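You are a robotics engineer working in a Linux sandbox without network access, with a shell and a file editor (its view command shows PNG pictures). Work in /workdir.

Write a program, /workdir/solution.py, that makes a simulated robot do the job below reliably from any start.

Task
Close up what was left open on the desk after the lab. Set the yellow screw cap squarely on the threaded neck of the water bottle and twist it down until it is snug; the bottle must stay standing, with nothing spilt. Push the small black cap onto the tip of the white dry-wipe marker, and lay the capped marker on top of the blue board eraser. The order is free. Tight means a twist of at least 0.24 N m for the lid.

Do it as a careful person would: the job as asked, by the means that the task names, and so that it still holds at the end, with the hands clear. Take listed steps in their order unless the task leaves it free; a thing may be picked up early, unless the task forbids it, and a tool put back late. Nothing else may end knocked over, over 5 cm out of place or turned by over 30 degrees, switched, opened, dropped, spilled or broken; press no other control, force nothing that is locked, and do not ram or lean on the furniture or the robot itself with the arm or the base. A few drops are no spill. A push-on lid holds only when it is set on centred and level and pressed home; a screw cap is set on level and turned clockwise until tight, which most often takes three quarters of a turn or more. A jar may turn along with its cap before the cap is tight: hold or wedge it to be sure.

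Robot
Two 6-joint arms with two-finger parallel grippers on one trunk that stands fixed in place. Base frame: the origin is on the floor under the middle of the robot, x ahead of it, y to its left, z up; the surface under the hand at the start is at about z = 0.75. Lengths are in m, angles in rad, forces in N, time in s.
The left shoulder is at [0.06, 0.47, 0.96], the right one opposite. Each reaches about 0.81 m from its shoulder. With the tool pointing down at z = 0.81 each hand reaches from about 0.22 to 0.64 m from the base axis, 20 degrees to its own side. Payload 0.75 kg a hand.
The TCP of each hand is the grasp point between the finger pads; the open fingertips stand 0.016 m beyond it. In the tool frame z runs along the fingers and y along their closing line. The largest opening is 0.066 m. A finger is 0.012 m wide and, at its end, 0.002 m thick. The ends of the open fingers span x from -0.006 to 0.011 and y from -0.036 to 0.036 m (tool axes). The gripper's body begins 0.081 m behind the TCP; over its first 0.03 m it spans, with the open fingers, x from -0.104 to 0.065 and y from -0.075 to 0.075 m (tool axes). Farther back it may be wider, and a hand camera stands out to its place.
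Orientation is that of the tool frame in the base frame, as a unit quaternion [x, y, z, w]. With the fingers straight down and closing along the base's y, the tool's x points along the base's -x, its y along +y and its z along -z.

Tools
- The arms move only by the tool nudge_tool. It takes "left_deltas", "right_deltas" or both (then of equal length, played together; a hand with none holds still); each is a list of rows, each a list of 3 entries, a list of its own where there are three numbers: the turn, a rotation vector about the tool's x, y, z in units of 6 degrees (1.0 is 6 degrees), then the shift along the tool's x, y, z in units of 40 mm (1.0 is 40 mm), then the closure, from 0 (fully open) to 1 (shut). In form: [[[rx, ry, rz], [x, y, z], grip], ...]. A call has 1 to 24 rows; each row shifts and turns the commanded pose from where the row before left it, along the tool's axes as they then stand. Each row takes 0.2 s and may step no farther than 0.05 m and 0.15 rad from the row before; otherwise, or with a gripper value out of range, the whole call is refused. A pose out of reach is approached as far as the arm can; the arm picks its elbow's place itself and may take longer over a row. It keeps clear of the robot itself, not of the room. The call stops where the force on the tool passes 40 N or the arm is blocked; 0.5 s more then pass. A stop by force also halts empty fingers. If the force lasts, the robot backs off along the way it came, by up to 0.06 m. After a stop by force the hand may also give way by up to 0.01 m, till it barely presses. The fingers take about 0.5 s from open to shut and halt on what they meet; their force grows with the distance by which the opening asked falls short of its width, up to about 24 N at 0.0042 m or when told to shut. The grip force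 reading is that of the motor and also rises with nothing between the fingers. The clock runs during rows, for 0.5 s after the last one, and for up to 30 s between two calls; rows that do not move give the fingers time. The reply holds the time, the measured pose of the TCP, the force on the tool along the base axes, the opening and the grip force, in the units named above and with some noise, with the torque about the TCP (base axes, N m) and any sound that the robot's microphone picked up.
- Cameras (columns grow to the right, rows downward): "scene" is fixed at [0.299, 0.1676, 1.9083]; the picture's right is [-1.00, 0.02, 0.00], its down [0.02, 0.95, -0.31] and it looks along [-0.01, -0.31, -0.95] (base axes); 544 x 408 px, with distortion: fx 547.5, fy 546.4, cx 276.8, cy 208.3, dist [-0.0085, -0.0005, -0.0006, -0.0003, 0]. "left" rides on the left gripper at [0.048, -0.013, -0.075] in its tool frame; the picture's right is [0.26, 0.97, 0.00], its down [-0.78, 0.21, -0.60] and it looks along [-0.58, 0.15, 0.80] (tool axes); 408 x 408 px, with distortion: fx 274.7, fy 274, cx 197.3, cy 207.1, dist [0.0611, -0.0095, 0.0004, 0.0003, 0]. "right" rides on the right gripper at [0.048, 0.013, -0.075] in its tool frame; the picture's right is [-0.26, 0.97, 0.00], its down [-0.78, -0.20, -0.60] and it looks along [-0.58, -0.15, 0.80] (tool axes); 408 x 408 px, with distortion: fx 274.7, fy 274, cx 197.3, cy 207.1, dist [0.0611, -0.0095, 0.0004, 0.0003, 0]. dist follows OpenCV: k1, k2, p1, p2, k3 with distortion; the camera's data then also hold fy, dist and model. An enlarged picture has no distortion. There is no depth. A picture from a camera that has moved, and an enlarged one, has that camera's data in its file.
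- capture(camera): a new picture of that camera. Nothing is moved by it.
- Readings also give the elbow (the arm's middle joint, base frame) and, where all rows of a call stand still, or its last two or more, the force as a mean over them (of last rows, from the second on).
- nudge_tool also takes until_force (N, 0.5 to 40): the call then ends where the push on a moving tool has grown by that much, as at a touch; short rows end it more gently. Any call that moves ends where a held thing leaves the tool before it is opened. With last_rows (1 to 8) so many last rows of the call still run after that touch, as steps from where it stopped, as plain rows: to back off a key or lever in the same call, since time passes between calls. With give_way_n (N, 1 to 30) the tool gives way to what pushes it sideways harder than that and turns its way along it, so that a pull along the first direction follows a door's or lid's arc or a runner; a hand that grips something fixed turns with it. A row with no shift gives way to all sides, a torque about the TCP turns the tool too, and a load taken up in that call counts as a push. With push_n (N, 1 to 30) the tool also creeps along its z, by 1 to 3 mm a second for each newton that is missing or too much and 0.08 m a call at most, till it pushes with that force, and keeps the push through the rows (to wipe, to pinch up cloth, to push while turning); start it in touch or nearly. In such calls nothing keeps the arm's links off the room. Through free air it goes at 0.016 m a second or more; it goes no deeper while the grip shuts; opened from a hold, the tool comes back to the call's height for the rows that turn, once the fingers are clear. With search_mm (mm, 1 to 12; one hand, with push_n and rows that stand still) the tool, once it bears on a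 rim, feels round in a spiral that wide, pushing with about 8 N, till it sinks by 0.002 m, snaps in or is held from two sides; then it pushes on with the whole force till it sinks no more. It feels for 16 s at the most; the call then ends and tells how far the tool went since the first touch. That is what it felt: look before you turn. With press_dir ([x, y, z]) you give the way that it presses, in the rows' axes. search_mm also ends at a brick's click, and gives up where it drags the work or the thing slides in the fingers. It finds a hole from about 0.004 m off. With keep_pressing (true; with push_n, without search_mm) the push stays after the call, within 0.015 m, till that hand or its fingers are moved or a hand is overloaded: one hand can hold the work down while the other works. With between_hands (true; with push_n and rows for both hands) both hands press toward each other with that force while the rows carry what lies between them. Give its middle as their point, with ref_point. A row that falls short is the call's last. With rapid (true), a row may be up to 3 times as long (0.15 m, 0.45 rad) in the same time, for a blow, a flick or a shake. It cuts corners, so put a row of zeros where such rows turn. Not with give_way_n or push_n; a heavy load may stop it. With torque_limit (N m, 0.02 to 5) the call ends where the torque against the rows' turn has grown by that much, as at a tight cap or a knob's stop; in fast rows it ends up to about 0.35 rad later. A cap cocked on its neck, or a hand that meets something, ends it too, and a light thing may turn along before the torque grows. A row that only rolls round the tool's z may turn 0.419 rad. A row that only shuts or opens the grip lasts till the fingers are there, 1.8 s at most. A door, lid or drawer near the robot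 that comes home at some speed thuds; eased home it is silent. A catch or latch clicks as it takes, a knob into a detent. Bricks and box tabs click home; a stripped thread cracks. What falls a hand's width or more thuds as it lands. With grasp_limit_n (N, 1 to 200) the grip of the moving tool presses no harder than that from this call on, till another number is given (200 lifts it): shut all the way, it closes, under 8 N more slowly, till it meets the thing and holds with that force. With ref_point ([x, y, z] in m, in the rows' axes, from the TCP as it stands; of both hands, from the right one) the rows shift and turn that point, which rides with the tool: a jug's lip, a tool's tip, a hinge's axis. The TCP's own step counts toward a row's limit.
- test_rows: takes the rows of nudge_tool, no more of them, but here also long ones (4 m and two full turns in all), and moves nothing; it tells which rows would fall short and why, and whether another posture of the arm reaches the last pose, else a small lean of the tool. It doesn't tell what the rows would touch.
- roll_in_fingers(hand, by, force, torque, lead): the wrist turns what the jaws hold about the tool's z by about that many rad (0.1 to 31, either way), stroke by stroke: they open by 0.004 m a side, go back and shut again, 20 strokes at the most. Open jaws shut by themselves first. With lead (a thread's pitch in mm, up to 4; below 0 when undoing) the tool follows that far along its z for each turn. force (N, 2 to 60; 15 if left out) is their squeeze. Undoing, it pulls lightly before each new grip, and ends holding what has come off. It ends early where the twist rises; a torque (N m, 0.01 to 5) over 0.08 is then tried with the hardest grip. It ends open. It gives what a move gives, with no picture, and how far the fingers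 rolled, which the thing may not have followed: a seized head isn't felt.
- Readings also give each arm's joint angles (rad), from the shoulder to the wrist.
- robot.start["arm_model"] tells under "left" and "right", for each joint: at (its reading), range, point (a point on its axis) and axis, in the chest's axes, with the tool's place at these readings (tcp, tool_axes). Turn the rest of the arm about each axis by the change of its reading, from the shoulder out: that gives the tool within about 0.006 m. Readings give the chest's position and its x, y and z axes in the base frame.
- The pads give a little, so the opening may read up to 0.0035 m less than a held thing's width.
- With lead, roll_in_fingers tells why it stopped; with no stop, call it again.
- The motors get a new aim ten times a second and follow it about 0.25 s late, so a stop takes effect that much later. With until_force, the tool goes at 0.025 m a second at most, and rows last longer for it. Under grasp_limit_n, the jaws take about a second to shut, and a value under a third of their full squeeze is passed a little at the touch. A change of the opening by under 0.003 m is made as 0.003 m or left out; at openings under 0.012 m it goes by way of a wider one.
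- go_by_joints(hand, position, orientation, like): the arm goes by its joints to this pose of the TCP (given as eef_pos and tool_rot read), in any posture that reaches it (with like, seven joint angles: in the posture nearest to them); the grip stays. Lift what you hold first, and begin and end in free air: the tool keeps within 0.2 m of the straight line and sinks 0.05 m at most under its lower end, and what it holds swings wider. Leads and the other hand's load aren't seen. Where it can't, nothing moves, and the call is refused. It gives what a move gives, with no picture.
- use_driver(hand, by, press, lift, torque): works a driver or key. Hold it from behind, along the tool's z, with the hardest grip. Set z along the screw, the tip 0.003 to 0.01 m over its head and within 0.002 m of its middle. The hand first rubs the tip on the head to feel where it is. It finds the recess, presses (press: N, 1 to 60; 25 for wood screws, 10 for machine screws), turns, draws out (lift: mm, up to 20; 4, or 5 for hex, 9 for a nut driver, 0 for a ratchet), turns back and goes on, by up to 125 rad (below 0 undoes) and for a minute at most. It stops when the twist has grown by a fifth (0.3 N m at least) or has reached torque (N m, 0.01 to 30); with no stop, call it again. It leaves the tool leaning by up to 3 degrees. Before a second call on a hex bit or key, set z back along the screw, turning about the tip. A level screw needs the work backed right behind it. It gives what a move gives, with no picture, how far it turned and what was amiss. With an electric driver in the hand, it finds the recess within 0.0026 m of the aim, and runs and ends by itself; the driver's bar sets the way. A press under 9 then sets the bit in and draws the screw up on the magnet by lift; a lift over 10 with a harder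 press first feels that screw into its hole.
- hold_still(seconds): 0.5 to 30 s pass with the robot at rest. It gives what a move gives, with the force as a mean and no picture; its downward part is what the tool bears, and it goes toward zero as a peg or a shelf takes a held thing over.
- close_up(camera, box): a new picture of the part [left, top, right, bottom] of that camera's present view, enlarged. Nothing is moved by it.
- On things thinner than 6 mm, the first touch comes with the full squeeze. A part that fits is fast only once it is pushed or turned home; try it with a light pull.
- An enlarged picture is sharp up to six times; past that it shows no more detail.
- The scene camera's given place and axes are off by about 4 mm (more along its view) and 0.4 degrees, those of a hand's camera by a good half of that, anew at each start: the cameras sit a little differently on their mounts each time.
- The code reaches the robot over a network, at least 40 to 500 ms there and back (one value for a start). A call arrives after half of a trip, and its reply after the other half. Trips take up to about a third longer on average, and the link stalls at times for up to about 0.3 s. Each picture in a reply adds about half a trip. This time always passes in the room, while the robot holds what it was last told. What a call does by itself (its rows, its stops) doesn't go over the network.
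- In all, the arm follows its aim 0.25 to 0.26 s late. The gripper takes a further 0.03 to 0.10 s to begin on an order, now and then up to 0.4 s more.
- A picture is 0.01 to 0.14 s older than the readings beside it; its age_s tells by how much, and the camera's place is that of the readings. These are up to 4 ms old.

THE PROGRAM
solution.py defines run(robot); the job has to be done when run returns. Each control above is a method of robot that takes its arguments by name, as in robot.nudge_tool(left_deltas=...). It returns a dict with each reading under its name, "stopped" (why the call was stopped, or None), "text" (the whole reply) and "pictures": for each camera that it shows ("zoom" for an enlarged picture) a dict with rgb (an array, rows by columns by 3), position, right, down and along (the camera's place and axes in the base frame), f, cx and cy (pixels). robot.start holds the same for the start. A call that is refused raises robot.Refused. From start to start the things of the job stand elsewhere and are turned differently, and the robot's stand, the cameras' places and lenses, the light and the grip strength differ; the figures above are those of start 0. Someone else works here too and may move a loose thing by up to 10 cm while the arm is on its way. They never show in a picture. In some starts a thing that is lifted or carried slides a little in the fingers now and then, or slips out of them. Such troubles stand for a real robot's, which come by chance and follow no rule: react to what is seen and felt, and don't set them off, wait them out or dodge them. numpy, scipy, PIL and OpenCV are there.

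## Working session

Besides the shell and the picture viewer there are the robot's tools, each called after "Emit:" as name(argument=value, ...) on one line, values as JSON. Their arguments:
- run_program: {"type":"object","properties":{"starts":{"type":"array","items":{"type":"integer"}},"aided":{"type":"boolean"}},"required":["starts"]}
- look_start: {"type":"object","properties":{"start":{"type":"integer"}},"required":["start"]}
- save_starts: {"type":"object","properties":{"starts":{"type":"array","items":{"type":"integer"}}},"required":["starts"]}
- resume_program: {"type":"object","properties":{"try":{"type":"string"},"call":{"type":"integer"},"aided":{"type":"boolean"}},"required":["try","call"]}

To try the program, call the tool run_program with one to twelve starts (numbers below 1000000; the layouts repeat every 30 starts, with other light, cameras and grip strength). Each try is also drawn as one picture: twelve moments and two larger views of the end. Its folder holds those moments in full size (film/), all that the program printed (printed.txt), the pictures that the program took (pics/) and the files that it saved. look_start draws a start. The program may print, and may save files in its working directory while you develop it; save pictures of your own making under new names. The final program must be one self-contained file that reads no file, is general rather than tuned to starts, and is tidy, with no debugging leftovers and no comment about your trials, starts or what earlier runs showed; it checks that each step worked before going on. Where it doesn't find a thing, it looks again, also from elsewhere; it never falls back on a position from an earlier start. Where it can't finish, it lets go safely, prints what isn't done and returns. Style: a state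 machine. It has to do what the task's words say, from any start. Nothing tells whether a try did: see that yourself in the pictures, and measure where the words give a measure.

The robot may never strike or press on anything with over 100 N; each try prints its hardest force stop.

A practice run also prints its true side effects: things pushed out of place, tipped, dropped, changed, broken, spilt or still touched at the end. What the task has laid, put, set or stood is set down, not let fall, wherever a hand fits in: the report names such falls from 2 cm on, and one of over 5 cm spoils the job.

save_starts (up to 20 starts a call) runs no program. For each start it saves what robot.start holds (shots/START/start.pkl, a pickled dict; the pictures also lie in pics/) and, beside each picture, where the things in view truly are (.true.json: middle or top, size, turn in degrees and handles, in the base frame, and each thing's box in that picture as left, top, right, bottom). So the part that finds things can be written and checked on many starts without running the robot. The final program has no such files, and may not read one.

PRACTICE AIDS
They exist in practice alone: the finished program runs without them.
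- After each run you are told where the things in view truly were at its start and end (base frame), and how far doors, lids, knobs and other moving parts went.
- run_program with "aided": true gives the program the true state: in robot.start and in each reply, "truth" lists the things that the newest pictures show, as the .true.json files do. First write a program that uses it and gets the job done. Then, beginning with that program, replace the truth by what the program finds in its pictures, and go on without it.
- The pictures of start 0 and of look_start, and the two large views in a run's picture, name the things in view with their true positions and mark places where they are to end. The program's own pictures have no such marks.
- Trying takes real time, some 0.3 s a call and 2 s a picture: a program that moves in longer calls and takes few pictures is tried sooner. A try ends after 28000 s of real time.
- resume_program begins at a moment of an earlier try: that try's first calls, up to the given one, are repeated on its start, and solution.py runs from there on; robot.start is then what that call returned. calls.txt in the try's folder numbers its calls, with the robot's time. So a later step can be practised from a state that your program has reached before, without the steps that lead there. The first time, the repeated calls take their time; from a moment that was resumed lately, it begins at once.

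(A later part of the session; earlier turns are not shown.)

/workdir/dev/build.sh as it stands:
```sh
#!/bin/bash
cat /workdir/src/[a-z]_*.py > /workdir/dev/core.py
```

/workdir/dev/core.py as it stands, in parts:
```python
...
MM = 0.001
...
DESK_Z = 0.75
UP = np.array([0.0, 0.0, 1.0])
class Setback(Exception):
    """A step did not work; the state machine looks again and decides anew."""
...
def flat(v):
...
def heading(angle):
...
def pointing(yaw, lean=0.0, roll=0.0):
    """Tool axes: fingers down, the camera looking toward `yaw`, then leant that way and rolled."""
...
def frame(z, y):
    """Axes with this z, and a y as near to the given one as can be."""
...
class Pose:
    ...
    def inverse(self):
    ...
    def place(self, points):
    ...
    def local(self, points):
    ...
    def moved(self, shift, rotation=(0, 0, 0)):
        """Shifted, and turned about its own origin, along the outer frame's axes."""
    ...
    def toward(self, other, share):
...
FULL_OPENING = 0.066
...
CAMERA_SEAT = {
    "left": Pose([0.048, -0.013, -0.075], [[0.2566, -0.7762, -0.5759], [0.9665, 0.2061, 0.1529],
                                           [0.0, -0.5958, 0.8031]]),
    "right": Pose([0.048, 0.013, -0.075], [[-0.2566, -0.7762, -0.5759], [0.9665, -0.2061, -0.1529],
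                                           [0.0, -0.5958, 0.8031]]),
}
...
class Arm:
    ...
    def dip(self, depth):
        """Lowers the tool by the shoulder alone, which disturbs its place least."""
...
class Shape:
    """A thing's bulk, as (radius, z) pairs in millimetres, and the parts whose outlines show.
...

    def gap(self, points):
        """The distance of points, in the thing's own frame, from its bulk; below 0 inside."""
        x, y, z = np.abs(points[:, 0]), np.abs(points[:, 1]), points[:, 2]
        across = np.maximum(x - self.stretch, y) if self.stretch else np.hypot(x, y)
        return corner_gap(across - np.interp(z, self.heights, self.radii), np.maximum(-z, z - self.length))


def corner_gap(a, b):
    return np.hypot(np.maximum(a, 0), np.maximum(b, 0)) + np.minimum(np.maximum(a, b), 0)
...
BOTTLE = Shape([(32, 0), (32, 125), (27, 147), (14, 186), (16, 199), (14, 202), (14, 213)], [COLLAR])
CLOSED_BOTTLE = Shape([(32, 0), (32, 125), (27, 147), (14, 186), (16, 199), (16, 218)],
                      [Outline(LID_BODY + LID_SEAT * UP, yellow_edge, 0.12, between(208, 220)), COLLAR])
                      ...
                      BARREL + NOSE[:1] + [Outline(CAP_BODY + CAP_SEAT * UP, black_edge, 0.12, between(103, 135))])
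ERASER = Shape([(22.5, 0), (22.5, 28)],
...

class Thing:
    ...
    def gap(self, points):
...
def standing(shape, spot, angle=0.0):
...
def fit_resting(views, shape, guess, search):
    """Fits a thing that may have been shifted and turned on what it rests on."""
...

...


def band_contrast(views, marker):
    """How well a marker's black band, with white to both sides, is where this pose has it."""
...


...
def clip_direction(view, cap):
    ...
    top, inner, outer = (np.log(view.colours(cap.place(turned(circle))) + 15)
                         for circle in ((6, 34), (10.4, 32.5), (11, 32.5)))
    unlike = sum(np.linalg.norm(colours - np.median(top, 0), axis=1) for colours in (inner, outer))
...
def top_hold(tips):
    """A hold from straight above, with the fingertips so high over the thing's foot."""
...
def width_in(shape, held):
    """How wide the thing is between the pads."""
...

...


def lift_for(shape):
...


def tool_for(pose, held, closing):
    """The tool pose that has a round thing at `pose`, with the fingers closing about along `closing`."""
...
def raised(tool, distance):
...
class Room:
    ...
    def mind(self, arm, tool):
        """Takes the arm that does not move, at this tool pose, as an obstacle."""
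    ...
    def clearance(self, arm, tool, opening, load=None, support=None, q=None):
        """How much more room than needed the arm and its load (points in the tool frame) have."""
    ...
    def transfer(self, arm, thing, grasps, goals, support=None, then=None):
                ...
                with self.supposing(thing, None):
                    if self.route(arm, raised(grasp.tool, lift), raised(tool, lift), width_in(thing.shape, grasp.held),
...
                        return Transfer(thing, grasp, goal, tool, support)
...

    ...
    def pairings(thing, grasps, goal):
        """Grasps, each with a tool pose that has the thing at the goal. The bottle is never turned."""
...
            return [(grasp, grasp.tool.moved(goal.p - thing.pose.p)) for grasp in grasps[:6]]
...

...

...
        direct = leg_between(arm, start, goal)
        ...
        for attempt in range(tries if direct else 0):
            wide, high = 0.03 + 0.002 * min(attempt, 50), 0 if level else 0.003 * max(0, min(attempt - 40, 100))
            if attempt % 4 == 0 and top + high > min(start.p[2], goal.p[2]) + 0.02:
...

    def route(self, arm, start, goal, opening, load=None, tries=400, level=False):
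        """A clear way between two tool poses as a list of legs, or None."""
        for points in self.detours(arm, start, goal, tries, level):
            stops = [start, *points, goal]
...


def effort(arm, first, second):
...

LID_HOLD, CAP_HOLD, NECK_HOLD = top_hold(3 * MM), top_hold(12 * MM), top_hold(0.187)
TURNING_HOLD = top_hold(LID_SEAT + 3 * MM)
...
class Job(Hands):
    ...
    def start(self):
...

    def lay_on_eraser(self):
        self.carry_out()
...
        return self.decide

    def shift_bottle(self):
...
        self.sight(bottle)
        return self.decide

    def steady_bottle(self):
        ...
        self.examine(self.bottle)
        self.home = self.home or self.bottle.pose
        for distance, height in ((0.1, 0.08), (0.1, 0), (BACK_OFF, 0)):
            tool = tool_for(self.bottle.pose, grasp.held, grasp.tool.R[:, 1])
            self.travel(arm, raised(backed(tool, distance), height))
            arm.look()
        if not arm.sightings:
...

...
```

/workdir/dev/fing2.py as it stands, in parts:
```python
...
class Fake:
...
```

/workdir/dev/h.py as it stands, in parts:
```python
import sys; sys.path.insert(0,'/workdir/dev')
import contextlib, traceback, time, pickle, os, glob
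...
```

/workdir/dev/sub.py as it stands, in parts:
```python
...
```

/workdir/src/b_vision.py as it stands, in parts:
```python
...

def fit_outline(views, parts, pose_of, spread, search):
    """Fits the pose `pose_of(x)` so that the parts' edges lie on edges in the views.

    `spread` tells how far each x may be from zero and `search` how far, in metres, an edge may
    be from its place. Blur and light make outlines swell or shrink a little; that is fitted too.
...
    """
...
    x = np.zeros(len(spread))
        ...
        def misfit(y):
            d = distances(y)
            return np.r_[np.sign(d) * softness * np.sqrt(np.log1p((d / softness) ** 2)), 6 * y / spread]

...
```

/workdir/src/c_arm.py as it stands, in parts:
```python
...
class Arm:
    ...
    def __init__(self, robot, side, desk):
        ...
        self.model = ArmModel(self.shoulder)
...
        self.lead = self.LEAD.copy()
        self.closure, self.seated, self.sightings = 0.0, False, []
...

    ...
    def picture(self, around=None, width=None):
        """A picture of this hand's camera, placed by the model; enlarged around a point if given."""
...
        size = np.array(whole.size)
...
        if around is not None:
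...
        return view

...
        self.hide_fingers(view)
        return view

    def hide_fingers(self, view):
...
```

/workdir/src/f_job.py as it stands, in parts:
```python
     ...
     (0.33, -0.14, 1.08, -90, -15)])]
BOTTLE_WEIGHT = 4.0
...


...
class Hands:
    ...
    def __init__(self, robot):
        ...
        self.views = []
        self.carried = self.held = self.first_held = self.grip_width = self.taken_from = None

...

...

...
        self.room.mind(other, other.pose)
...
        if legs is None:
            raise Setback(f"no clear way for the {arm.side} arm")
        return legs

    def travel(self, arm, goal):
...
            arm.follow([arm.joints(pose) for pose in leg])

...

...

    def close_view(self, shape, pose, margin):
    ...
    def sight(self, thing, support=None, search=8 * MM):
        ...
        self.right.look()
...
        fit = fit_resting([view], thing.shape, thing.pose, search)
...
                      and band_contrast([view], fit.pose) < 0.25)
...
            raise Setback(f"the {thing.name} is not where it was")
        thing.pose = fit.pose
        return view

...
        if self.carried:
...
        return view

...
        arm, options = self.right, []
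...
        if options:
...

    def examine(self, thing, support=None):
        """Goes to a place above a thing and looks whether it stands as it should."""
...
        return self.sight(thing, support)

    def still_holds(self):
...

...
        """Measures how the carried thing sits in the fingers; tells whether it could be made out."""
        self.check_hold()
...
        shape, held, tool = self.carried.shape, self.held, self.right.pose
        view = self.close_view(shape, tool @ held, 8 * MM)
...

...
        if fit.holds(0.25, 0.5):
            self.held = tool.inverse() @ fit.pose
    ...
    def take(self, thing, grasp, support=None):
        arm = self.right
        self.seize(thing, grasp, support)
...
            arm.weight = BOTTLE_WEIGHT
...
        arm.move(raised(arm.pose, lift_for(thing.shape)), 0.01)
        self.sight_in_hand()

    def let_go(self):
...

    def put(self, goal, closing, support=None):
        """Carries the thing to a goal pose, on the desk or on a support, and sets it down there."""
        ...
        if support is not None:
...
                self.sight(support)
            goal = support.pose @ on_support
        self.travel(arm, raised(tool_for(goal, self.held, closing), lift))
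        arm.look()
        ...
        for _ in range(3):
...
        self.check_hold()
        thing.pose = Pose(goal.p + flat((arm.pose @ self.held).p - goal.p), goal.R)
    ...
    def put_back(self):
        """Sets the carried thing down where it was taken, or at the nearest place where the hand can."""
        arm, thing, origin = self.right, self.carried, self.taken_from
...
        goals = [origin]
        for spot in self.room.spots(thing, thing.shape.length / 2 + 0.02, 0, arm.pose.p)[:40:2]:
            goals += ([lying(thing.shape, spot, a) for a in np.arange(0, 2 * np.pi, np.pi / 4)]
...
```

```bash
cd /workdir/dev; cat > /tmp/e1.py <<'E'
import sys; sys.path.insert(0,'/workdir/dev')
from sub import sub
sub('b','''SWELL, TRUST = 0.3 * MM, 1.0


def fit_outline''','''def fit_outline''')
sub('b','''    be from its place. Blur and light make outlines swell or shrink a little; that is fitted too.
    """
    spread = np.r_[spread, SWELL]''','''    be from its place. Blur and light make outlines swell or shrink a little; that is fitted too.
    Neighbouring edge points err alike, so the spread is given more weight against them.
    """
    spread = np.r_[spread, 0.3 * MM]''')
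sub('b','TRUST * y / spread','6 * y / spread')
sub('d','''ERASER = Shape([(22.5, 0), (22.5, 28)], [Outline(np.vstack([box(55, 22.5, 0, 8), box(53, 21.5, 8, 25),
                                                            box(51, 19, 25, 28)]), black_edge, 0.15)], 32.5)''',
'''ERASER = Shape([(22.5, 0), (22.5, 28)],
               [Outline(np.vstack([box(54, 21.5, 0, 25), box(51, 19, 25, 28)]), black_edge, 0.15)], 32.5)''')
sub('d','((6, 34), (10.6, 33), (11.4, 33))','((6, 34), (10.4, 32.5), (11, 32.5))')
sub('d','''def band_contrast(views, marker):''','''def shows_band(view, marker):
    return view.shows(marker.place(turned((8.7, 76), (8.7, 99)))).all()


def band_contrast(views, marker):''')
sub('d','''    def gap(self, points):
        return self.shape.gap(self.pose.local(points))
''','''    def gap(self, points):
        return self.shape.gap(self.pose.local(points))

    def share_in(self, view):
        """The share of its outline that a view shows."""
        edges = np.vstack([part.edges(view, self.pose)[0] for part in self.shape.parts])
        return view.shows(self.pose.place(edges)).mean()
''')
sub('c','''        self.camera = CAMERA_SEAT[side]
''','''        self.camera, self.first_view = CAMERA_SEAT[side], View(start["pictures"][side])
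''')
sub('c','''        whole = self.robot.start["pictures"][self.side]
        size = np.array(whole["rgb"].shape[1::-1])
        box, camera = np.r_[0, 0, size], self.pose @ self.camera
        if around is not None:
            x, y, z = camera.local(around)
            half = np.clip(whole["f"] * width / 2 / max(z, 0.02), size[0] / 12, size[0] / 2)
            middle = np.clip(np.array([x, y]) / max(z, 0.02) * whole["f"] + [whole["cx"], whole["cy"]],
                             half, size - half)
            box = np.r_[middle - half, middle + half]
        view = View(self.robot.close_up(camera=self.side, box=[int(v) for v in box])["pictures"]["zoom"])
        view.pose = camera
        return view
''','''        whole = self.preview(self.pose)
        size = np.array(whole.size)
        window = np.r_[0, 0, size]
        if around is not None:
            half = np.clip(width / 2 / whole.pixel_size(around), size[0] / 12, size[0] / 2)
            middle = np.clip(whole.project(around), half, size - half)
            window = np.r_[middle - half, middle + half]
        view = View(self.robot.close_up(camera=self.side, box=[int(v) for v in window])["pictures"]["zoom"])
        view.pose = whole.pose
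        return view

    def preview(self, tool):
        """The camera's field of view at a tool pose, with the fingers in it."""
        view = copy.copy(self.first_view)
        view.pose = tool @ self.camera
        self.hide_fingers(view)
        return view
''')
sub('e','''def lift_for(shape):
    return 0.014 if shape in (BOTTLE, CLOSED_BOTTLE) else 0.045
''','''def is_bottle(shape):
    return shape in (BOTTLE, CLOSED_BOTTLE)


def lift_for(shape):
    return 0.009 if is_bottle(shape) else 0.045
''')
sub('e','''                    if self.route(arm, raised(grasp.tool, lift), raised(tool, lift), width_in(thing.shape, grasp.held),
                                  grasp.held.place(thing.shape.points), 120):''','''                    if self.route(arm, raised(grasp.tool, lift), raised(tool, lift), width_in(thing.shape, grasp.held),
                                  grasp.held.place(thing.shape.points), 120, is_bottle(thing.shape)):''')
sub('e','if thing.shape in (BOTTLE, CLOSED_BOTTLE):','if is_bottle(thing.shape):')
sub('e','''    def detours(self, arm, start, goal, tries):
        """Lists of waypoints, from plain and low ones to wide and high ones."""''','''    def detours(self, arm, start, goal, tries, level):
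        """Lists of waypoints, from plain and low ones to wide and, unless `level`, high ones."""''')
sub('e','0.003 * max(0, min(attempt - 40, 100))','0 if level else 0.003 * max(0, min(attempt - 40, 100))')
sub('e','''load=None, tries=400):''','''load=None, tries=400, level=False):''')
sub('e','self.detours(arm, start, goal, tries)','self.detours(arm, start, goal, tries, level)')

sub('f','''BOTTLE_WEIGHT = 4.0
''','''BOTTLE_WEIGHT = 4.0
ANY_SLIDE = np.r_[2 * MM, 0.7 * MM, 2 * MM, 0.01, 0.06, 0.01]
SLIDE_ACROSS = np.r_[3 * MM, 3 * MM, [1e-5] * 4]
SLIDE_DOWN = np.r_[0.3 * MM, 0.3 * MM, 20 * MM, [1e-5] * 3]
''')
sub('f','''    def travel(self, arm, goal):
        other = self.left if arm is self.right else self.right
        load = self.held.place(self.carried.shape.points) if arm is self.right and self.carried else None
        self.room.mind(other, other.pose)
        legs = self.room.route(arm, arm.pose, goal, arm.opening, load)
        if legs is None:
            raise Setback(f"no clear way for the {arm.side} arm")
        for leg in legs:
            arm.follow([arm.joints(pose) for pose in leg])
''','''    def load(self):
        """Points on what the right hand carries, in its tool frame."""
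        return self.held.place(self.carried.shape.points) if self.carried else None

    def way(self, arm, goal, level=False):
        other, load = (self.left, self.load()) if arm is self.right else (self.right, None)
        self.room.mind(other, other.pose)
        legs = self.room.route(arm, arm.pose, goal, arm.opening, load, level=level)
        if legs is None:
            raise Setback(f"no clear way for the {arm.side} arm")
        return legs

    def travel(self, arm, goal):
        for leg in self.way(arm, goal):
            arm.follow([arm.joints(pose) for pose in leg])

    def carry_low(self, goal):
        """Carries the bottle just clear of the desk, in short steps, watching whether it slides down."""
        arm, height = self.right, DESK_Z + lift_for(BOTTLE)
        stops = [arm.pose] + [pose for leg in self.way(arm, goal, level=True) for pose in leg]
        steps = [first.toward(second, share) for first, second in zip(stops, stops[1:]) for share in (0.5, 1)]
        for step in steps:
            arm.follow([arm.joints(raised(step, height - (step @ self.held).p[2]))])
            self.watch_bottle()
            arm.weight = np.clip(arm.weight + 0.2 * (height - (arm.pose @ self.held).p[2]) / MM, 0.1, 10)

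    def watch_bottle(self):
        if not self.sight_in_hand() or self.held.p[2] > self.first_held.p[2] + 4 * MM:
            raise Setback("the bottle slides in the fingers")
''')
sub('f','''        view = self.room.unblocked(self.close_view(thing.shape, thing.pose, search + 4 * MM), thing, support)
        if self.carried:
            view.hide((self.right.pose @ self.held).place(self.carried.shape.points), 6)
        fit = fit_resting([view], thing.shape, thing.pose, search)
        is_lying_marker = thing is self.marker and not thing.upright
        if not fit.holds(0.25, 0.42) or (is_lying_marker and band_contrast([view], fit.pose) < 0.25):
            raise Setback(f"the {thing.name} is not where it was")
        thing.pose = fit.pose
        return view

    def examine(self, thing, support=None):
        """Goes to a place above a thing and looks whether it stands as it should."""
        arm, top = self.right, thing.pose.place(thing.shape.points)[:, 2].max()
        for height in (0.07, 0.15, 0.25):
            above = flat(thing.middle) + (top + height) * UP
            tools = [Pose(above - 0.04 * heading(yaw), pointing(yaw)) for yaw in np.arange(0, 2 * np.pi, np.pi / 6)]
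            tools = [tool for tool in tools if self.room.clearance(arm, tool, FULL_OPENING) > 8 * MM]
            if tools:
                self.travel(arm, min(tools, key=lambda tool: effort(arm, arm.pose, tool)))
                break
        return self.sight(thing, support)
''','''        view = self.unblocked(self.close_view(thing.shape, thing.pose, search + 4 * MM), thing, support)
        fit = fit_resting([view], thing.shape, thing.pose, search)
        lacks_band = (thing is self.marker and not thing.upright and shows_band(view, fit.pose)
                      and band_contrast([view], fit.pose) < 0.25)
        if not fit.holds(0.18, 0.33) or lacks_band:
            raise Setback(f"the {thing.name} is not where it was")
        thing.pose = fit.pose
        return view

    def unblocked(self, view, thing, support):
        """The right camera's view, with the load and the things marked that stand in front of this one."""
        view = self.room.unblocked(view, thing, support)
        if self.carried:
            view.hide((view.pose @ self.right.camera.inverse()).place(self.load()), int(1 + view.K[0, 0] / 120))
        return view

    def go_to_see(self, thing, stops, support=None):
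        """Goes to that tool pose of those given which shows a thing best and nearest; tells whether any shows it."""
        arm, options = self.right, []
        for stop in stops:
            if self.room.clearance(arm, stop, arm.opening, self.load()) > 8 * MM:
                view = self.unblocked(arm.preview(stop), thing, support)
                share, distance = thing.share_in(view), np.linalg.norm(thing.middle - view.pose.p)
                if share > 0.35:
                    options.append((min(share, 0.8) - 2 * distance - 0.08 * effort(arm, arm.pose, stop), stop))
        if options:
            self.travel(arm, max(options, key=lambda option: option[0])[1])
        return bool(options)

    def examine(self, thing, support=None):
        """Goes to a place above a thing and looks whether it stands as it should."""
        top = flat(thing.middle) + thing.pose.place(thing.shape.points)[:, 2].max() * UP
        self.go_to_see(thing, [Pose(top + height * UP - 0.04 * heading(yaw), pointing(yaw))
                               for height in (0.07, 0.15, 0.25) for yaw in np.arange(0, 2 * np.pi, np.pi / 6)], support)
        return self.sight(thing, support)
''')
sub('f','''    def sight_in_hand(self):
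        """Measures how the carried thing sits in the fingers; tells whether it could be made out."""
        self.check_hold()
''','''    def sight_in_hand(self, spread=None):
        """Measures how the carried thing sits in the fingers; tells whether it could be made out."""
        self.check_hold()
        if spread is None:
            spread = SLIDE_DOWN if self.carried is self.bottle else ANY_SLIDE
''')
sub('f','''        tilts = [1e-4] * 3 if self.carried is self.bottle else [0.01, 0.06, 0.01]
        fit = fit_outline([view], shape.parts, pose_of, np.r_[0.002, 0.0007, 0.002, tilts], 5 * MM)
''','''        fit = fit_outline([view], shape.parts, pose_of, spread, 6 * MM)
''')
sub('f','''        self.seize(thing, grasp, support)
        arm.weight = BOTTLE_WEIGHT if thing is self.bottle else 0.0
        arm.move(raised(arm.pose, lift_for(thing.shape)), 0.01)
        self.check_hold()
        self.sight_in_hand()
''','''        self.seize(thing, grasp, support)
        if thing is self.bottle:
            self.sight_in_hand(SLIDE_ACROSS)
            arm.weight = BOTTLE_WEIGHT
        self.first_held = self.held
        arm.move(raised(arm.pose, lift_for(thing.shape)), 0.01)
        self.sight_in_hand()
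''')
sub('f','self.carried = self.held = self.grip_width','self.carried = self.held = self.first_held = self.grip_width')
s=open('/workdir/src/f_job.py').read()
a=s.index('    def sight_past_load'); b=s.index('    def put(')
s=s[:a]+s[b:]; open('/workdir/src/f_job.py','w').write(s)
sub('f','''            on_support = support.pose.inverse() @ goal
            self.sight_past_load(support, raised(tool_for(goal, self.held, closing), lift))
            goal = support.pose @ on_support
''','''            on_support, over = support.pose.inverse() @ goal, tool_for(goal, self.held, closing)
            aside = np.linspace(-0.1, 0.1, 5)
            if self.go_to_see(support, [over.moved([x, y, z]) for x in aside for y in aside for z in (lift, 0.1)]):
                self.sight(support)
            goal = support.pose @ on_support
''')
sub('f','''            if arm.pose.p[2] > tool.p[2]:
                arm.dip(arm.pose.p[2] - tool.p[2] + MM)
''','''            if arm.pose.p[2] > tool.p[2] - MM:
                arm.dip(arm.pose.p[2] - tool.p[2] + 2 * MM)
''')
sub('f','''        arm, thing, origin = self.right, self.carried, self.taken_from
        goals = [origin]
''','''        arm, thing, origin = self.right, self.carried, self.taken_from
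        if thing is self.bottle:
            return self.put(standing(thing.shape, (arm.pose @ self.held).p), arm.pose.R[:, 1])
        goals = [origin]
''')
sub('g','top_hold(0.193)','top_hold(0.187)')
sub('g','''    def lay_on_eraser(self):
        self.carry_out()
        self.sight(self.marker, self.eraser)
        return self.decide
''','''    def lay_on_eraser(self):
        self.carry_out()
        self.sight(self.marker, self.eraser, 0.014)
        return self.decide
''')
sub('g','''        self.home = self.home or self.bottle.pose
        self.carry_out()
        self.sight(self.bottle)
        return self.decide
''','''        bottle, grasp, goal, tool, _ = self.plan
        self.home = self.home or bottle.pose
        self.take(bottle, grasp)
        self.watch_bottle()
        self.carry_low(raised(tool_for(goal, self.held, tool.R[:, 1]), lift_for(BOTTLE)))
        self.put(goal, tool.R[:, 1])
        self.sight(bottle)
        return self.decide
''')
E
python /tmp/e1.py && bash build.sh && sed -i 's/def sight_in_hand(self):/def sight_in_hand(self,*a):/; s/super().sight_in_hand()/super().sight_in_hand(*a)/' h.py && (python t_plan.py $(seq 0 14) > /tmp/p1.txt & python t_plan.py $(seq 15 29) > /tmp/p2.txt; wait; cat /tmp/p1.txt /tmp/p2.txt)
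```

```text
0 OK lay_down stand_up set_cap_o lay_on_er shift_bot[0.38, -0.14] steady_bolean82 az-90 q[ 1.2 -2.1  0.8 -0.8] shift_bot[0.32, -0.36] 1s
1 OK lay_down stand_up set_cap_o lay_on_er steady_bo lean82 az-90 q[ 1.2 -2.2  0.6 -0.8] 1s
2 OK lay_down stand_up set_cap_o lay_on_er shift_bot[0.38, -0.14] steady_bolean82 az-90 q[ 1.2 -2.1  0.8 -0.8] shift_bot[0.32, -0.36] 1s
3 OK lay_down stand_up set_cap_o lay_down lay_on_er shift_bot[0.43, -0.11](25s) steady_bo lean82 az-30 q[1.3 2.1 0.8 0.8] shift_bot[0.29, -0.38] 26s
4 OK lay_down stand_up set_cap_o lay_on_er shift_bot[0.38, -0.13] steady_bolean82 az-90 q[ 1.3 -2.1  0.8 -0.8] shift_bot[0.26, -0.4] 2s
5 OK lay_down stand_up set_cap_o lay_on_er shift_bot[0.38, -0.14] steady_bolean82 az-90 q[ 1.2 -2.1  0.8 -0.8] shift_bot[0.4, -0.34] 1s
6 OK lay_down stand_up set_cap_o lay_on_er shift_bot[0.38, -0.14] steady_bolean82 az-90 q[ 1.2 -2.1  0.8 -0.8] shift_bot[0.37, -0.3] 1s
7 OK lay_down stand_up set_cap_o lay_on_er shift_bot[0.38, -0.13] steady_bolean82 az-90 q[ 1.3 -2.1  0.8 -0.8] shift_bot[0.26, -0.22] 1s
8 OK lay_down stand_up set_cap_o lay_on_er shift_bot[0.36, -0.11] steady_bolean82 az-90 q[ 1.5 -2.1  0.8 -0.7] shift_bot[0.3, -0.37] 1s
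9 OK lay_down stand_up set_cap_o lay_down lay_on_er shift_bot[0.38, -0.14] steady_bolean82 az-90 q[ 1.2 -2.1  0.8 -0.8] shift_bot[0.4, -0.24] 2s
10 OK shift_bot[0.44, -0.3] lay_down stand_up set_cap_o lay_on_er shift_bot[0.38, -0.14] steady_bolean82 az-90 q[ 1.2 -2.1  0.8 -0.8] shift_bot[0.46, -0.27] 2s
11 OK lay_down stand_up set_cap_o lay_down lay_on_er shift_bot[0.36, -0.13] steady_bo lean82 az-90 q[ 1.4 -2.1  0.8 -0.7] shift_bot[0.46, -0.31] 2s
12 OK lay_down stand_up set_cap_o lay_on_er shift_bot[0.38, -0.1] steady_bolean82 az-90 q[ 1.5 -2.1  0.9 -0.7] shift_bot[0.32, -0.29] 1s
13 OK lay_down stand_up set_cap_o lay_on_er shift_bot[0.38, -0.14] steady_bolean82 az-90 q[ 1.2 -2.1  0.8 -0.8] shift_bot[0.28, -0.24] 1s
14 OK lay_down stand_up set_cap_o lay_on_er shift_bot[0.38, -0.14] steady_bolean82 az-90 q[ 1.2 -2.1  0.8 -0.8] shift_bot[0.46, -0.33] 1s
15 OK lay_down stand_up set_cap_o lay_on_er shift_bot[0.38, -0.14] steady_bolean82 az-90 q[ 1.2 -2.1  0.8 -0.8] shift_bot[0.31, -0.34] 1s
16 OK shift_bot[0.48, -0.29] lay_down stand_up set_cap_o lay_down lay_on_er shift_bot[0.43, -0.13] steady_bo lean82 az-30 q[1.2 2.  0.8 0.9] shift_bot[0.45, -0.28] 3s
17 OK lay_down stand_up set_cap_o lay_on_er shift_bot[0.38, -0.14] steady_bolean82 az-90 q[ 1.2 -2.1  0.8 -0.8] shift_bot[0.3, -0.38] 1s
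18 OK lay_down stand_up set_cap_o lay_down lay_on_er shift_bot[0.38, -0.13] steady_bolean82 az-90 q[ 1.3 -2.1  0.8 -0.8] shift_bot[0.45, -0.3] 4s
19 OK lay_down stand_up set_cap_o lay_on_er shift_bot[0.38, -0.11] steady_boean82 az-90 q[ 1.4 -2.1  0.8 -0.8] shift_bot[0.25, -0.22] 1s
20 OK lay_down stand_up set_cap_o lay_down lay_on_er shift_bot[0.33, -0.14](5s) steady_bo lean82 az-105 q[ 1.2 -1.8  0.9 -1. ] shift_bot[0.46, -0.27] 7s
21 OK lay_down stand_up set_cap_o shift_bot[0.38, -0.14] steady_bolean82 az-90 q[ 1.2 -2.1  0.8 -0.8] lay_down lay_on_er shift_bot[0.43, -0.29] 2s
22 OK lay_down stand_up set_cap_o lay_on_er shift_bot[0.36, -0.11] steady_bolean82 az-90 q[ 1.5 -2.1  0.8 -0.7] shift_bot[0.3, -0.35] 1s
23 OK lay_down stand_up set_cap_o lay_on_er shift_bot[0.35, -0.11] steady_bolean82 az-90 q[ 1.5 -2.2  0.8 -0.7] shift_bot[0.32, -0.33] 1s
24 OK lay_down stand_up set_cap_o lay_on_er shift_bot[0.38, -0.14] steady_bolean82 az-90 q[ 1.2 -2.1  0.8 -0.8] shift_bot[0.45, -0.29] 1s
25 OK lay_down stand_up set_cap_o lay_on_er shift_bot[0.38, -0.14] steady_bolean82 az-90 q[ 1.2 -2.1  0.8 -0.8] shift_bot[0.3, -0.36] 1s
26 OK shift_bot[0.43, -0.26] lay_down stand_up set_cap_o lay_on_er shift_bot[0.38, -0.14] steady_bolean82 az-90 q[ 1.2 -2.1  0.8 -0.8] shift_bot[0.45, -0.25] 3s
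27 OK shift_bot[0.35, -0.22] lay_down stand_up set_cap_o lay_down lay_on_er shift_bot[0.38, -0.14] steady_bolean82 az-90 q[ 1.2 -2.1  0.8 -0.8] shift_bot[0.37, -0.22] 2s
28 OK lay_down stand_up set_cap_o lay_on_er shift_bot[0.4, -0.14] steady_bo lean82 az-90 q[ 1.2 -2.   0.8 -0.9] shift_bot[0.25, -0.42] 1s
29 OK lay_down stand_up set_cap_o lay_on_er shift_bot[0.38, -0.13] steady_bolean82 az-90 q[ 1.3 -2.1  0.8 -0.8] shift_bot[0.36, -0.32] 1s
```

Emit:
run_program(starts=[0,1,4,6,21,10], aided=true)

```text
start 0: the program ran to its end; ended at 1094 s after 438 calls; force stops 0; side effects: board marker/cap tipped; picture: runs/026_start0/film.png
truly, at the start (base frame, m): dry-wipe marker middle [0.541, -0.073, 0.758], turned -45.0 degrees; board eraser middle [0.289, -0.225, 0.764], turned 99.0 degrees; water bottle middle [0.316, -0.365, 0.856], turned -38.0 degrees; microphone mute key middle [0.264, -0.539, 0.925], slid to -0.0 (shut 0.0, open 0.002); microphone head middle [0.264, -0.539, 0.87], turned to -0.0 degrees (shut 0.0, open 35.0); lid middle [0.241, -0.311, 0.756], turned -45.0 degrees
truly, at the end (base frame, m): dry-wipe marker middle [0.458, -0.23, 0.759], turned 122.0 degrees; board eraser middle [0.289, -0.225, 0.764], turned 99.0 degrees; water bottle middle [0.329, -0.359, 0.856], turned -43.0 degrees; microphone mute key middle [0.264, -0.539, 0.925], slid to -0.0 (shut 0.0, open 0.002); microphone head middle [0.264, -0.539, 0.87], turned to -0.0 degrees (shut 0.0, open 35.0); lid middle [0.241, -0.311, 0.756], turned -45.0 degrees; kit leaflet middle [0.386, -0.442, 0.751], its own corners [[0.296, -0.453, 0.75], [0.366, -0.531, 0.751], [0.476, -0.432, 0.75], [0.406, -0.354, 0.75]], 100% lying open; desk microphone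 middle [0.264, -0.539, 0.8], turned -45.0 degrees; phone home key middle [0.504, -0.433, 0.761], slid to -0.0 (shut 0.0, open 0.002); monitor screen middle [0.565, -0.657, 1.033], turned to -0.0 degrees (shut 0.0, open 15.0)
truly, parts that move: microphone mute key slides from 0 (shut) to 2 (open) mm: -0 at the start, -0 to -0 on the way, -0 at the end; microphone head turns from 0 (shut) to 35 (open) degrees: -0 at the start, -0 to -0 on the way, -0 at the end; monitor screen turns from 0 (shut) to 15 (open) degrees: -0 at the start, -0 to -0 on the way, -0 at the end; phone home key slides from 0 (shut) to 2 (open) mm: -0 at the start, -0 to -0 on the way, -0 at the end; top left desk drawer slides from 0 (shut) to 400 (open) mm: 0 at the start, 0 to 0 on the way, 0 at the end; blue car rear right wheel turns from 0 (shut) to 360 (open) degrees: 2.1 at the start, 2.1 to 2.1 on the way, 2.1 at the end; middle left desk drawer slides from 0 (shut) to 400 (open) mm: 0 at the start, 0 to 0 on the way, 0 at the end; top right desk drawer slides from 0 (shut) to 400 (open) mm: 0 at the start, 0 to 0 on the way, 0 at the end

start 1: the program ran to its end; ended at 420 s after 290 calls; force stops 0; side effects: none; picture: runs/026_start1/film.png
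truly, at the start (base frame, m): dry-wipe marker middle [0.541, -0.073, 0.758], turned -45.0 degrees; board eraser middle [0.41, -0.243, 0.764], turned 61.0 degrees; water bottle middle [0.307, -0.205, 0.856], turned -25.0 degrees; microphone mute key middle [0.264, -0.54, 0.925], slid to -0.0 (shut 0.0, open 0.002); monitor screen middle [0.565, -0.657, 1.033], turned to -0.0 degrees (shut 0.0, open 15.0); microphone head middle [0.264, -0.54, 0.87], turned to -0.0 degrees (shut 0.0, open 35.0); kit leaflet middle [0.386, -0.443, 0.751], its own corners [[0.296, -0.453, 0.75], [0.366, -0.531, 0.751], [0.476, -0.432, 0.75], [0.406, -0.354, 0.75]], 100% lying open; phone home key middle [0.503, -0.433, 0.761], slid to -0.0 (shut 0.0, open 0.002); microphone cord middle [0.398, -0.617, 0.781]; pen middle [0.534, -0.489, 0.765], turned -42.0 degrees; desk microphone middle [0.264, -0.54, 0.8], turned -45.0 degrees; mobile phone middle [0.55, -0.479, 0.755], turned -45.0 degrees; lid middle [0.24, -0.311, 0.756], turned -45.0 degrees; white bottle cap middle [0.301, -0.654, 0.76], turned -45.0 degrees; sticky note middle [0.728, -0.459, 0.866], turned -45.0 degrees; paper scrap middle [0.38, -0.663, 0.751], its own corners [[0.349, -0.644, 0.751], [0.374, -0.698, 0.751], [0.41, -0.681, 0.751], [0.385, -0.627, 0.75]], 100% lying open
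truly, at the end (base frame, m): dry-wipe marker middle [0.404, -0.249, 0.787], turned -28.0 degrees; board eraser middle [0.41, -0.243, 0.764], turned 61.0 degrees; water bottle middle [0.307, -0.206, 0.856], turned -23.0 degrees; lid middle [0.307, -0.206, 0.96], turned 52.0 degrees; microphone mute key middle [0.264, -0.54, 0.925], slid to -0.0 (shut 0.0, open 0.002); microphone head middle [0.264, -0.54, 0.87], turned to -0.0 degrees (shut 0.0, open 35.0); marker cap middle [0.432, -0.2, 0.787], turned -28.0 degrees; kit leaflet middle [0.386, -0.443, 0.751], its own corners [[0.296, -0.453, 0.75], [0.366, -0.531, 0.751], [0.476, -0.432, 0.75], [0.406, -0.354, 0.75]], 100% lying open; desk microphone middle [0.264, -0.54, 0.8], turned -45.0 degrees; phone home key middle [0.503, -0.433, 0.761], slid to -0.0 (shut 0.0, open 0.002); monitor screen middle [0.565, -0.657, 1.033], turned to -0.0 degrees (shut 0.0, open 15.0)
truly, parts that move: microphone mute key slides from 0 (shut) to 2 (open) mm: -0 at the start, -0 to -0 on the way, -0 at the end; monitor screen turns from 0 (shut) to 15 (open) degrees: -0 at the start, -0 to -0 on the way, -0 at the end; microphone head turns from 0 (shut) to 35 (open) degrees: -0 at the start, -0 to -0 on the way, -0 at the end; phone home key slides from 0 (shut) to 2 (open) mm: -0 at the start, -0 to -0 on the way, -0 at the end; top left desk drawer slides from 0 (shut) to 400 (open) mm: 0 at the start, 0 to 0 on the way, 0 at the end; middle left desk drawer slides from 0 (shut) to 400 (open) mm: 0 at the start, 0 to 0 on the way, 0 at the end

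start 4: the program ran to its end; ended at 601 s after 475 calls; force stops 0; side effects: none; picture: runs/026_start4/film.png
truly, at the start (base frame, m): dry-wipe marker middle [0.541, -0.073, 0.758], turned -45.0 degrees; board eraser middle [0.326, -0.247, 0.764], turned 71.0 degrees; water bottle middle [0.265, -0.399, 0.856], turned -95.0 degrees; microphone mute key middle [0.264, -0.539, 0.925], slid to -0.0 (shut 0.0, open 0.002); microphone head middle [0.264, -0.539, 0.87], turned to -0.0 degrees (shut 0.0, open 35.0); monitor screen middle [0.565, -0.657, 1.033], turned to -0.0 degrees (shut 0.0, open 15.0); desk microphone middle [0.264, -0.539, 0.8], turned -45.0 degrees; kit leaflet middle [0.386, -0.442, 0.751], its own corners [[0.296, -0.453, 0.75], [0.366, -0.531, 0.751], [0.476, -0.432, 0.75], [0.406, -0.354, 0.75]], 100% lying open; phone home key middle [0.504, -0.433, 0.761], slid to -0.0 (shut 0.0, open 0.002); microphone cord middle [0.398, -0.617, 0.781]
truly, at the end (base frame, m): dry-wipe marker middle [0.324, -0.254, 0.787], turned -20.0 degrees; board eraser middle [0.326, -0.247, 0.764], turned 71.0 degrees; water bottle middle [0.263, -0.398, 0.856], turned -95.0 degrees; lid middle [0.263, -0.398, 0.96], turned 81.0 degrees; microphone mute key middle [0.264, -0.539, 0.925], slid to -0.0 (shut 0.0, open 0.002); microphone head middle [0.264, -0.539, 0.87], turned to -0.0 degrees (shut 0.0, open 35.0); marker cap middle [0.342, -0.201, 0.788], turned 161.0 degrees; kit leaflet middle [0.386, -0.442, 0.751], its own corners [[0.296, -0.453, 0.75], [0.366, -0.531, 0.751], [0.476, -0.432, 0.75], [0.406, -0.354, 0.75]], 100% lying open; desk microphone middle [0.264, -0.539, 0.8], turned -45.0 degrees; phone home key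 middle [0.504, -0.433, 0.761], slid to -0.0 (shut 0.0, open 0.002); monitor screen middle [0.565, -0.657, 1.033], turned to -0.0 degrees (shut 0.0, open 15.0)
truly, parts that move: microphone mute key slides from 0 (shut) to 2 (open) mm: -0 at the start, -0 to -0 on the way, -0 at the end; microphone head turns from 0 (shut) to 35 (open) degrees: -0 at the start, -0 to -0 on the way, -0 at the end; monitor screen turns from 0 (shut) to 15 (open) degrees: -0 at the start, -0 to -0 on the way, -0 at the end; phone home key slides from 0 (shut) to 2 (open) mm: -0 at the start, -0 to -0 on the way, -0 at the end; top left desk drawer slides from 0 (shut) to 400 (open) mm: 0 at the start, 0 to 0 on the way, 0 at the end; middle left desk drawer slides from 0 (shut) to 400 (open) mm: 0 at the start, 0 to 0 on the way, 0 at the end

start 6: the program ran to its end; ended at 838 s after 533 calls; force stops 0; side effects: none; picture: runs/026_start6/film.png
truly, at the start (base frame, m): dry-wipe marker middle [0.541, -0.073, 0.758], turned -45.0 degrees; board eraser middle [0.462, -0.257, 0.764], turned -30.0 degrees; water bottle middle [0.366, -0.3, 0.856], turned -138.0 degrees; microphone mute key middle [0.264, -0.54, 0.925], slid to -0.0 (shut 0.0, open 0.002); microphone head middle [0.264, -0.54, 0.87], turned to -0.0 degrees (shut 0.0, open 35.0); monitor screen middle [0.565, -0.657, 1.033], turned to -0.0 degrees (shut 0.0, open 15.0); kit leaflet middle [0.386, -0.443, 0.751], its own corners [[0.296, -0.453, 0.75], [0.366, -0.531, 0.751], [0.476, -0.432, 0.75], [0.406, -0.354, 0.75]], 100% lying open; phone home key middle [0.503, -0.433, 0.761], slid to -0.0 (shut 0.0, open 0.002); desk microphone middle [0.264, -0.54, 0.8], turned -45.0 degrees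; microphone cord middle [0.398, -0.617, 0.781]; pen middle [0.534, -0.489, 0.765], turned -42.0 degrees; lid middle [0.24, -0.311, 0.756], turned -45.0 degrees; mobile phone middle [0.55, -0.479, 0.755], turned -45.0 degrees; white bottle cap middle [0.301, -0.654, 0.76], turned -45.0 degrees; paper scrap middle [0.38, -0.663, 0.751], its own corners [[0.349, -0.644, 0.751], [0.374, -0.698, 0.751], [0.41, -0.681, 0.751], [0.385, -0.627, 0.75]], 100% lying open; sticky note middle [0.728, -0.459, 0.866], turned -45.0 degrees
truly, at the end (base frame, m): dry-wipe marker middle [0.476, -0.211, 0.759], turned 55.0 degrees; board eraser middle [0.462, -0.257, 0.764], turned -30.0 degrees; water bottle middle [0.367, -0.297, 0.856], turned -139.0 degrees; lid middle [0.367, -0.297, 0.96], turned 66.0 degrees; microphone mute key middle [0.264, -0.54, 0.925], slid to -0.0 (shut 0.0, open 0.002); microphone head middle [0.264, -0.54, 0.87], turned to -0.0 degrees (shut 0.0, open 35.0); kit leaflet middle [0.386, -0.443, 0.751], its own corners [[0.296, -0.453, 0.75], [0.366, -0.531, 0.751], [0.476, -0.432, 0.75], [0.406, -0.354, 0.75]], 100% lying open; desk microphone middle [0.264, -0.54, 0.8], turned -45.0 degrees; phone home key middle [0.503, -0.433, 0.761], slid to -0.0 (shut 0.0, open 0.002)
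truly, parts that move: microphone mute key slides from 0 (shut) to 2 (open) mm: -0 at the start, -0 to -0 on the way, -0 at the end; microphone head turns from 0 (shut) to 35 (open) degrees: -0 at the start, -0 to -0 on the way, -0 at the end; monitor screen turns from 0 (shut) to 15 (open) degrees: -0 at the start, -0 to -0 on the way, -0 at the end; phone home key slides from 0 (shut) to 2 (open) mm: -0 at the start, -0 to -0 on the way, -0 at the end; top left desk drawer slides from 0 (shut) to 400 (open) mm: 0 at the start, 0 to 0 on the way, 0 at the end; middle left desk drawer slides from 0 (shut) to 400 (open) mm: 0 at the start, 0 to 0 on the way, 0 at the end

start 21: the program ran to its end; ended at 897 s after 476 calls; force stops 0; side effects: none; picture: runs/026_start21/film.png
truly, at the start (base frame, m): dry-wipe marker middle [0.541, -0.073, 0.758], turned -45.0 degrees; board eraser middle [0.223, -0.2, 0.764], turned 89.0 degrees; water bottle middle [0.426, -0.293, 0.856], turned 1.0 degrees; microphone mute key middle [0.264, -0.54, 0.925], slid to -0.0 (shut 0.0, open 0.002); microphone head middle [0.264, -0.54, 0.87], turned to -0.0 degrees (shut 0.0, open 35.0); monitor screen middle [0.565, -0.657, 1.033], turned to -0.0 degrees (shut 0.0, open 15.0); desk microphone middle [0.264, -0.54, 0.8], turned -45.0 degrees; kit leaflet middle [0.386, -0.443, 0.751], its own corners [[0.296, -0.453, 0.75], [0.366, -0.531, 0.751], [0.476, -0.432, 0.75], [0.406, -0.354, 0.75]], 100% lying open; microphone cord middle [0.398, -0.617, 0.781]; lid middle [0.24, -0.311, 0.756], turned -45.0 degrees; phone home key middle [0.503, -0.433, 0.761], slid to -0.0 (shut 0.0, open 0.002); white bottle cap middle [0.301, -0.654, 0.76], turned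 -45.0 degrees; pen middle [0.534, -0.489, 0.765], turned -42.0 degrees; paper scrap middle [0.38, -0.663, 0.751], its own corners [[0.349, -0.644, 0.751], [0.374, -0.698, 0.751], [0.41, -0.681, 0.751], [0.385, -0.627, 0.75]], 100% lying open; blue toy car middle [0.172, -0.649, 0.762], turned -146.0 degrees; mobile phone middle [0.55, -0.479, 0.755], turned -45.0 degrees
truly, at the end (base frame, m): dry-wipe marker middle [0.493, -0.17, 0.811], turned -123.0 degrees; board eraser middle [0.223, -0.2, 0.764], turned 89.0 degrees; water bottle middle [0.427, -0.292, 0.856], turned -1.0 degrees; lid middle [0.427, -0.292, 0.96], turned 79.0 degrees; microphone mute key middle [0.264, -0.54, 0.925], slid to -0.0 (shut 0.0, open 0.002); microphone head middle [0.264, -0.54, 0.87], turned to -0.0 degrees (shut 0.0, open 35.0); marker cap middle [0.492, -0.172, 0.867], turned -120.0 degrees; kit leaflet middle [0.386, -0.443, 0.751], its own corners [[0.296, -0.453, 0.75], [0.366, -0.531, 0.751], [0.476, -0.432, 0.75], [0.406, -0.354, 0.75]], 100% lying open; desk microphone middle [0.264, -0.54, 0.8], turned -45.0 degrees; phone home key middle [0.503, -0.433, 0.761], slid to -0.0 (shut 0.0, open 0.002)
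truly, parts that move: microphone mute key slides from 0 (shut) to 2 (open) mm: -0 at the start, -0 to -0 on the way, -0 at the end; microphone head turns from 0 (shut) to 35 (open) degrees: -0 at the start, -0 to -0 on the way, -0 at the end; monitor screen turns from 0 (shut) to 15 (open) degrees: -0 at the start, -0 to -0 on the way, -0 at the end; phone home key slides from 0 (shut) to 2 (open) mm: -0 at the start, -0 to -0 on the way, -0 at the end; top left desk drawer slides from 0 (shut) to 400 (open) mm: 0 at the start, 0 to 0 on the way, 0 at the end; middle left desk drawer slides from 0 (shut) to 400 (open) mm: 0 at the start, 0 to 0 on the way, 0 at the end

start 10: the program ran to its end; ended at 504 s after 416 calls; force stops 0; side effects: none; picture: runs/026_start10/film.png
truly, at the start (base frame, m): dry-wipe marker middle [0.541, -0.073, 0.758], turned -45.0 degrees; board eraser middle [0.257, -0.19, 0.764], turned 152.0 degrees; water bottle middle [0.459, -0.274, 0.856], turned -173.0 degrees; microphone mute key middle [0.264, -0.54, 0.925], slid to -0.0 (shut 0.0, open 0.002); microphone head middle [0.264, -0.54, 0.87], turned to -0.0 degrees (shut 0.0, open 35.0); lid middle [0.24, -0.311, 0.756], turned -45.0 degrees; desk microphone middle [0.264, -0.54, 0.8], turned -45.0 degrees; kit leaflet middle [0.386, -0.443, 0.751], its own corners [[0.296, -0.453, 0.75], [0.366, -0.531, 0.751], [0.476, -0.432, 0.75], [0.406, -0.354, 0.75]], 100% lying open; monitor screen middle [0.565, -0.657, 1.033], turned to -0.0 degrees (shut 0.0, open 15.0); microphone cord middle [0.398, -0.617, 0.781]; phone home key middle [0.503, -0.433, 0.761], slid to -0.0 (shut 0.0, open 0.002); pen middle [0.534, -0.489, 0.765], turned -42.0 degrees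; white bottle cap middle [0.301, -0.654, 0.76], turned -45.0 degrees; blue toy car middle [0.172, -0.649, 0.762], turned -146.0 degrees; mobile phone middle [0.55, -0.479, 0.755], turned -45.0 degrees; marker cap middle [0.383, -0.128, 0.767], turned -45.0 degrees
truly, at the end (base frame, m): dry-wipe marker middle [0.254, -0.184, 0.787], turned -118.0 degrees; board eraser middle [0.257, -0.19, 0.764], turned 152.0 degrees; water bottle middle [0.457, -0.274, 0.856], turned -172.0 degrees; lid middle [0.457, -0.274, 0.96], turned 68.0 degrees; microphone mute key middle [0.264, -0.54, 0.925], slid to -0.0 (shut 0.0, open 0.002); microphone head middle [0.264, -0.54, 0.87], turned to -0.0 degrees (shut 0.0, open 35.0); marker cap middle [0.302, -0.211, 0.788], turned -118.0 degrees; kit leaflet middle [0.386, -0.443, 0.751], its own corners [[0.296, -0.453, 0.75], [0.366, -0.531, 0.751], [0.476, -0.432, 0.75], [0.406, -0.354, 0.75]], 100% lying open; desk microphone middle [0.264, -0.54, 0.8], turned -45.0 degrees; phone home key middle [0.503, -0.433, 0.761], slid to -0.0 (shut 0.0, open 0.002)
truly, parts that move: microphone mute key slides from 0 (shut) to 2 (open) mm: -0 at the start, -0 to -0 on the way, -0 at the end; microphone head turns from 0 (shut) to 35 (open) degrees: -0 at the start, -0 to -0 on the way, -0 at the end; monitor screen turns from 0 (shut) to 15 (open) degrees: -0 at the start, -0 to -0 on the way, -0 at the end; phone home key slides from 0 (shut) to 2 (open) mm: -0 at the start, -0 to -0 on the way, -0 at the end; top left desk drawer slides from 0 (shut) to 400 (open) mm: 0 at the start, 0 to 0 on the way, 0 at the end; middle left desk drawer slides from 0 (shut) to 400 (open) mm: 0 at the start, 0 to 0 on the way, 0 at the end;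 top right desk drawer slides from 0 (shut) to 400 (open) mm: 0 at the start, 0 to 0 on the way, 0 at the end; middle right desk drawer slides from 0 (shut) to 400 (open) mm: 0 at the start, 0 to 0 on the way, 0 at the end
```

```bash
cd /workdir; python dev/show.py 026 0
```

```text
## 026_start0 ['== end call 438 t 1093.7 real 1561']
start@0 survey@8 
   [decide: the eraser was not found] recover@24 survey@24 shift_bottle@40 
   [shift_bottle: the bottle is not where it was] recover@44 survey@44 lay_down@53 stand_up@84 set_cap_on@115 press_cap@167 
   [press_cap: the marker is not where it was] recover@169 survey@169 
   [decide: there is no room to go on] recover@178 survey@178 shift_bottle@186 
   [shift_bottle: no clear way for the right arm] recover@201 survey@213 
   [decide: there is no room to go on] recover@222 survey@222 shift_bottle@230 
   [shift_bottle: no clear way for the right arm] recover@245 survey@258 shift_bottle@267 
   [shift_bottle: no clear way for the right arm] recover@282 survey@300 shift_bottle@309 
   [shift_bottle: no clear way for the right arm] recover@325 survey@340 shift_bottle@349 
   [shift_bottle: no clear way for the right arm] recover@370 survey@383 
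   [decide: there is no room to go on] recover@392 survey@392 shift_bottle@400 
   [shift_bottle: no clear way for the right arm] recover@415 survey@428 
   [decide: there is no room to go on] finish@437 
   [Not done: the marker's cap is not pressed home] 
   [Not done: the marker does not lie on the eraser] 
   [Not done: the bottle's cap is not tight] end@438
## 026_start1 ['== end call 290 t 420.2 real 571']
start@0 survey@4 lay_down@12 stand_up@43 set_cap_on@69 press_cap@120 
   [! 134 None ['heard: snap']] lay_on_eraser@140 steady_bottle@172 set_lid_on@197 screw_lid@234 survey@280 finish@289 end@290
## 026_start10 ['== end call 416 t 504.0 real 681']
start@0 survey@8 lay_down@16 stand_up@54 set_cap_on@85 press_cap@130 
   [! 146 None ['heard: snap']] lay_on_eraser@152 shift_bottle@188 steady_bottle@246 set_lid_on@267 screw_lid@298 shift_bottle@341 survey@406 finish@415 end@416
## 026_start21 ['== end call 476 t 897.2 real 1234']
start@0 survey@6 lay_down@14 stand_up@48 set_cap_on@73 press_cap@137 
   [! 147 None ['heard: snap']] shift_bottle@153 steady_bottle@210 set_lid_on@230 screw_lid@262 shift_bottle@306 
   [decide: there is no room to go on] recover@378 survey@378 
   [decide: there is no room to go on] recover@387 survey@387 
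   [decide: there is no room to go on] recover@395 survey@395 
   [decide: there is no room to go on] recover@403 survey@403 
   [decide: there is no room to go on] recover@411 survey@411 
   [decide: there is no room to go on] recover@419 survey@419 
   [decide: there is no room to go on] recover@427 survey@427 
   [decide: there is no room to go on] recover@435 survey@435 
   [decide: there is no room to go on] recover@443 survey@443 
   [decide: there is no room to go on] recover@451 survey@451 
   [decide: there is no room to go on] recover@459 survey@459 
   [decide: there is no room to go on] recover@467 survey@467 
   [decide: there is no room to go on] finish@475 
   [Not done: the marker does not lie on the eraser] end@476
## 026_start4 ['== end call 475 t 601.2 real 773']
start@0 survey@6 lay_down@14 stand_up@45 set_cap_on@75 press_cap@119 
   [! 129 None ['heard: snap']] lay_on_eraser@135 shift_bottle@169 steady_bottle@267 set_lid_on@290 screw_lid@316 shift_bottle@357 survey@465 finish@474 end@475
## 026_start6 ['== end call 533 t 837.9 real 1074']
start@0 survey@6 lay_down@14 stand_up@44 set_cap_on@74 press_cap@122 
   [! 133 None ['heard: snap']] lay_on_eraser@139 shift_bottle@175 steady_bottle@256 set_lid_on@275 screw_lid@309 shift_bottle@352 survey@427 
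   [decide: there is no room to go on] recover@436 survey@436 
   [decide: there is no room to go on] recover@444 survey@444 
   [decide: there is no room to go on] recover@452 survey@452 
   [decide: there is no room to go on] recover@460 survey@460 
   [decide: there is no room to go on] recover@468 survey@468 
   [decide: there is no room to go on] recover@476 survey@476 
   [decide: there is no room to go on] recover@484 survey@484 
   [decide: there is no room to go on] recover@492 survey@492 
   [decide: there is no room to go on] recover@500 survey@500 
   [decide: there is no room to go on] recover@508 survey@508 
   [decide: there is no room to go on] recover@516 survey@516 
   [decide: there is no room to go on] recover@524 survey@524 
   [decide: there is no room to go on] finish@532 
   [Not done: the marker does not lie on the eraser] end@533
```

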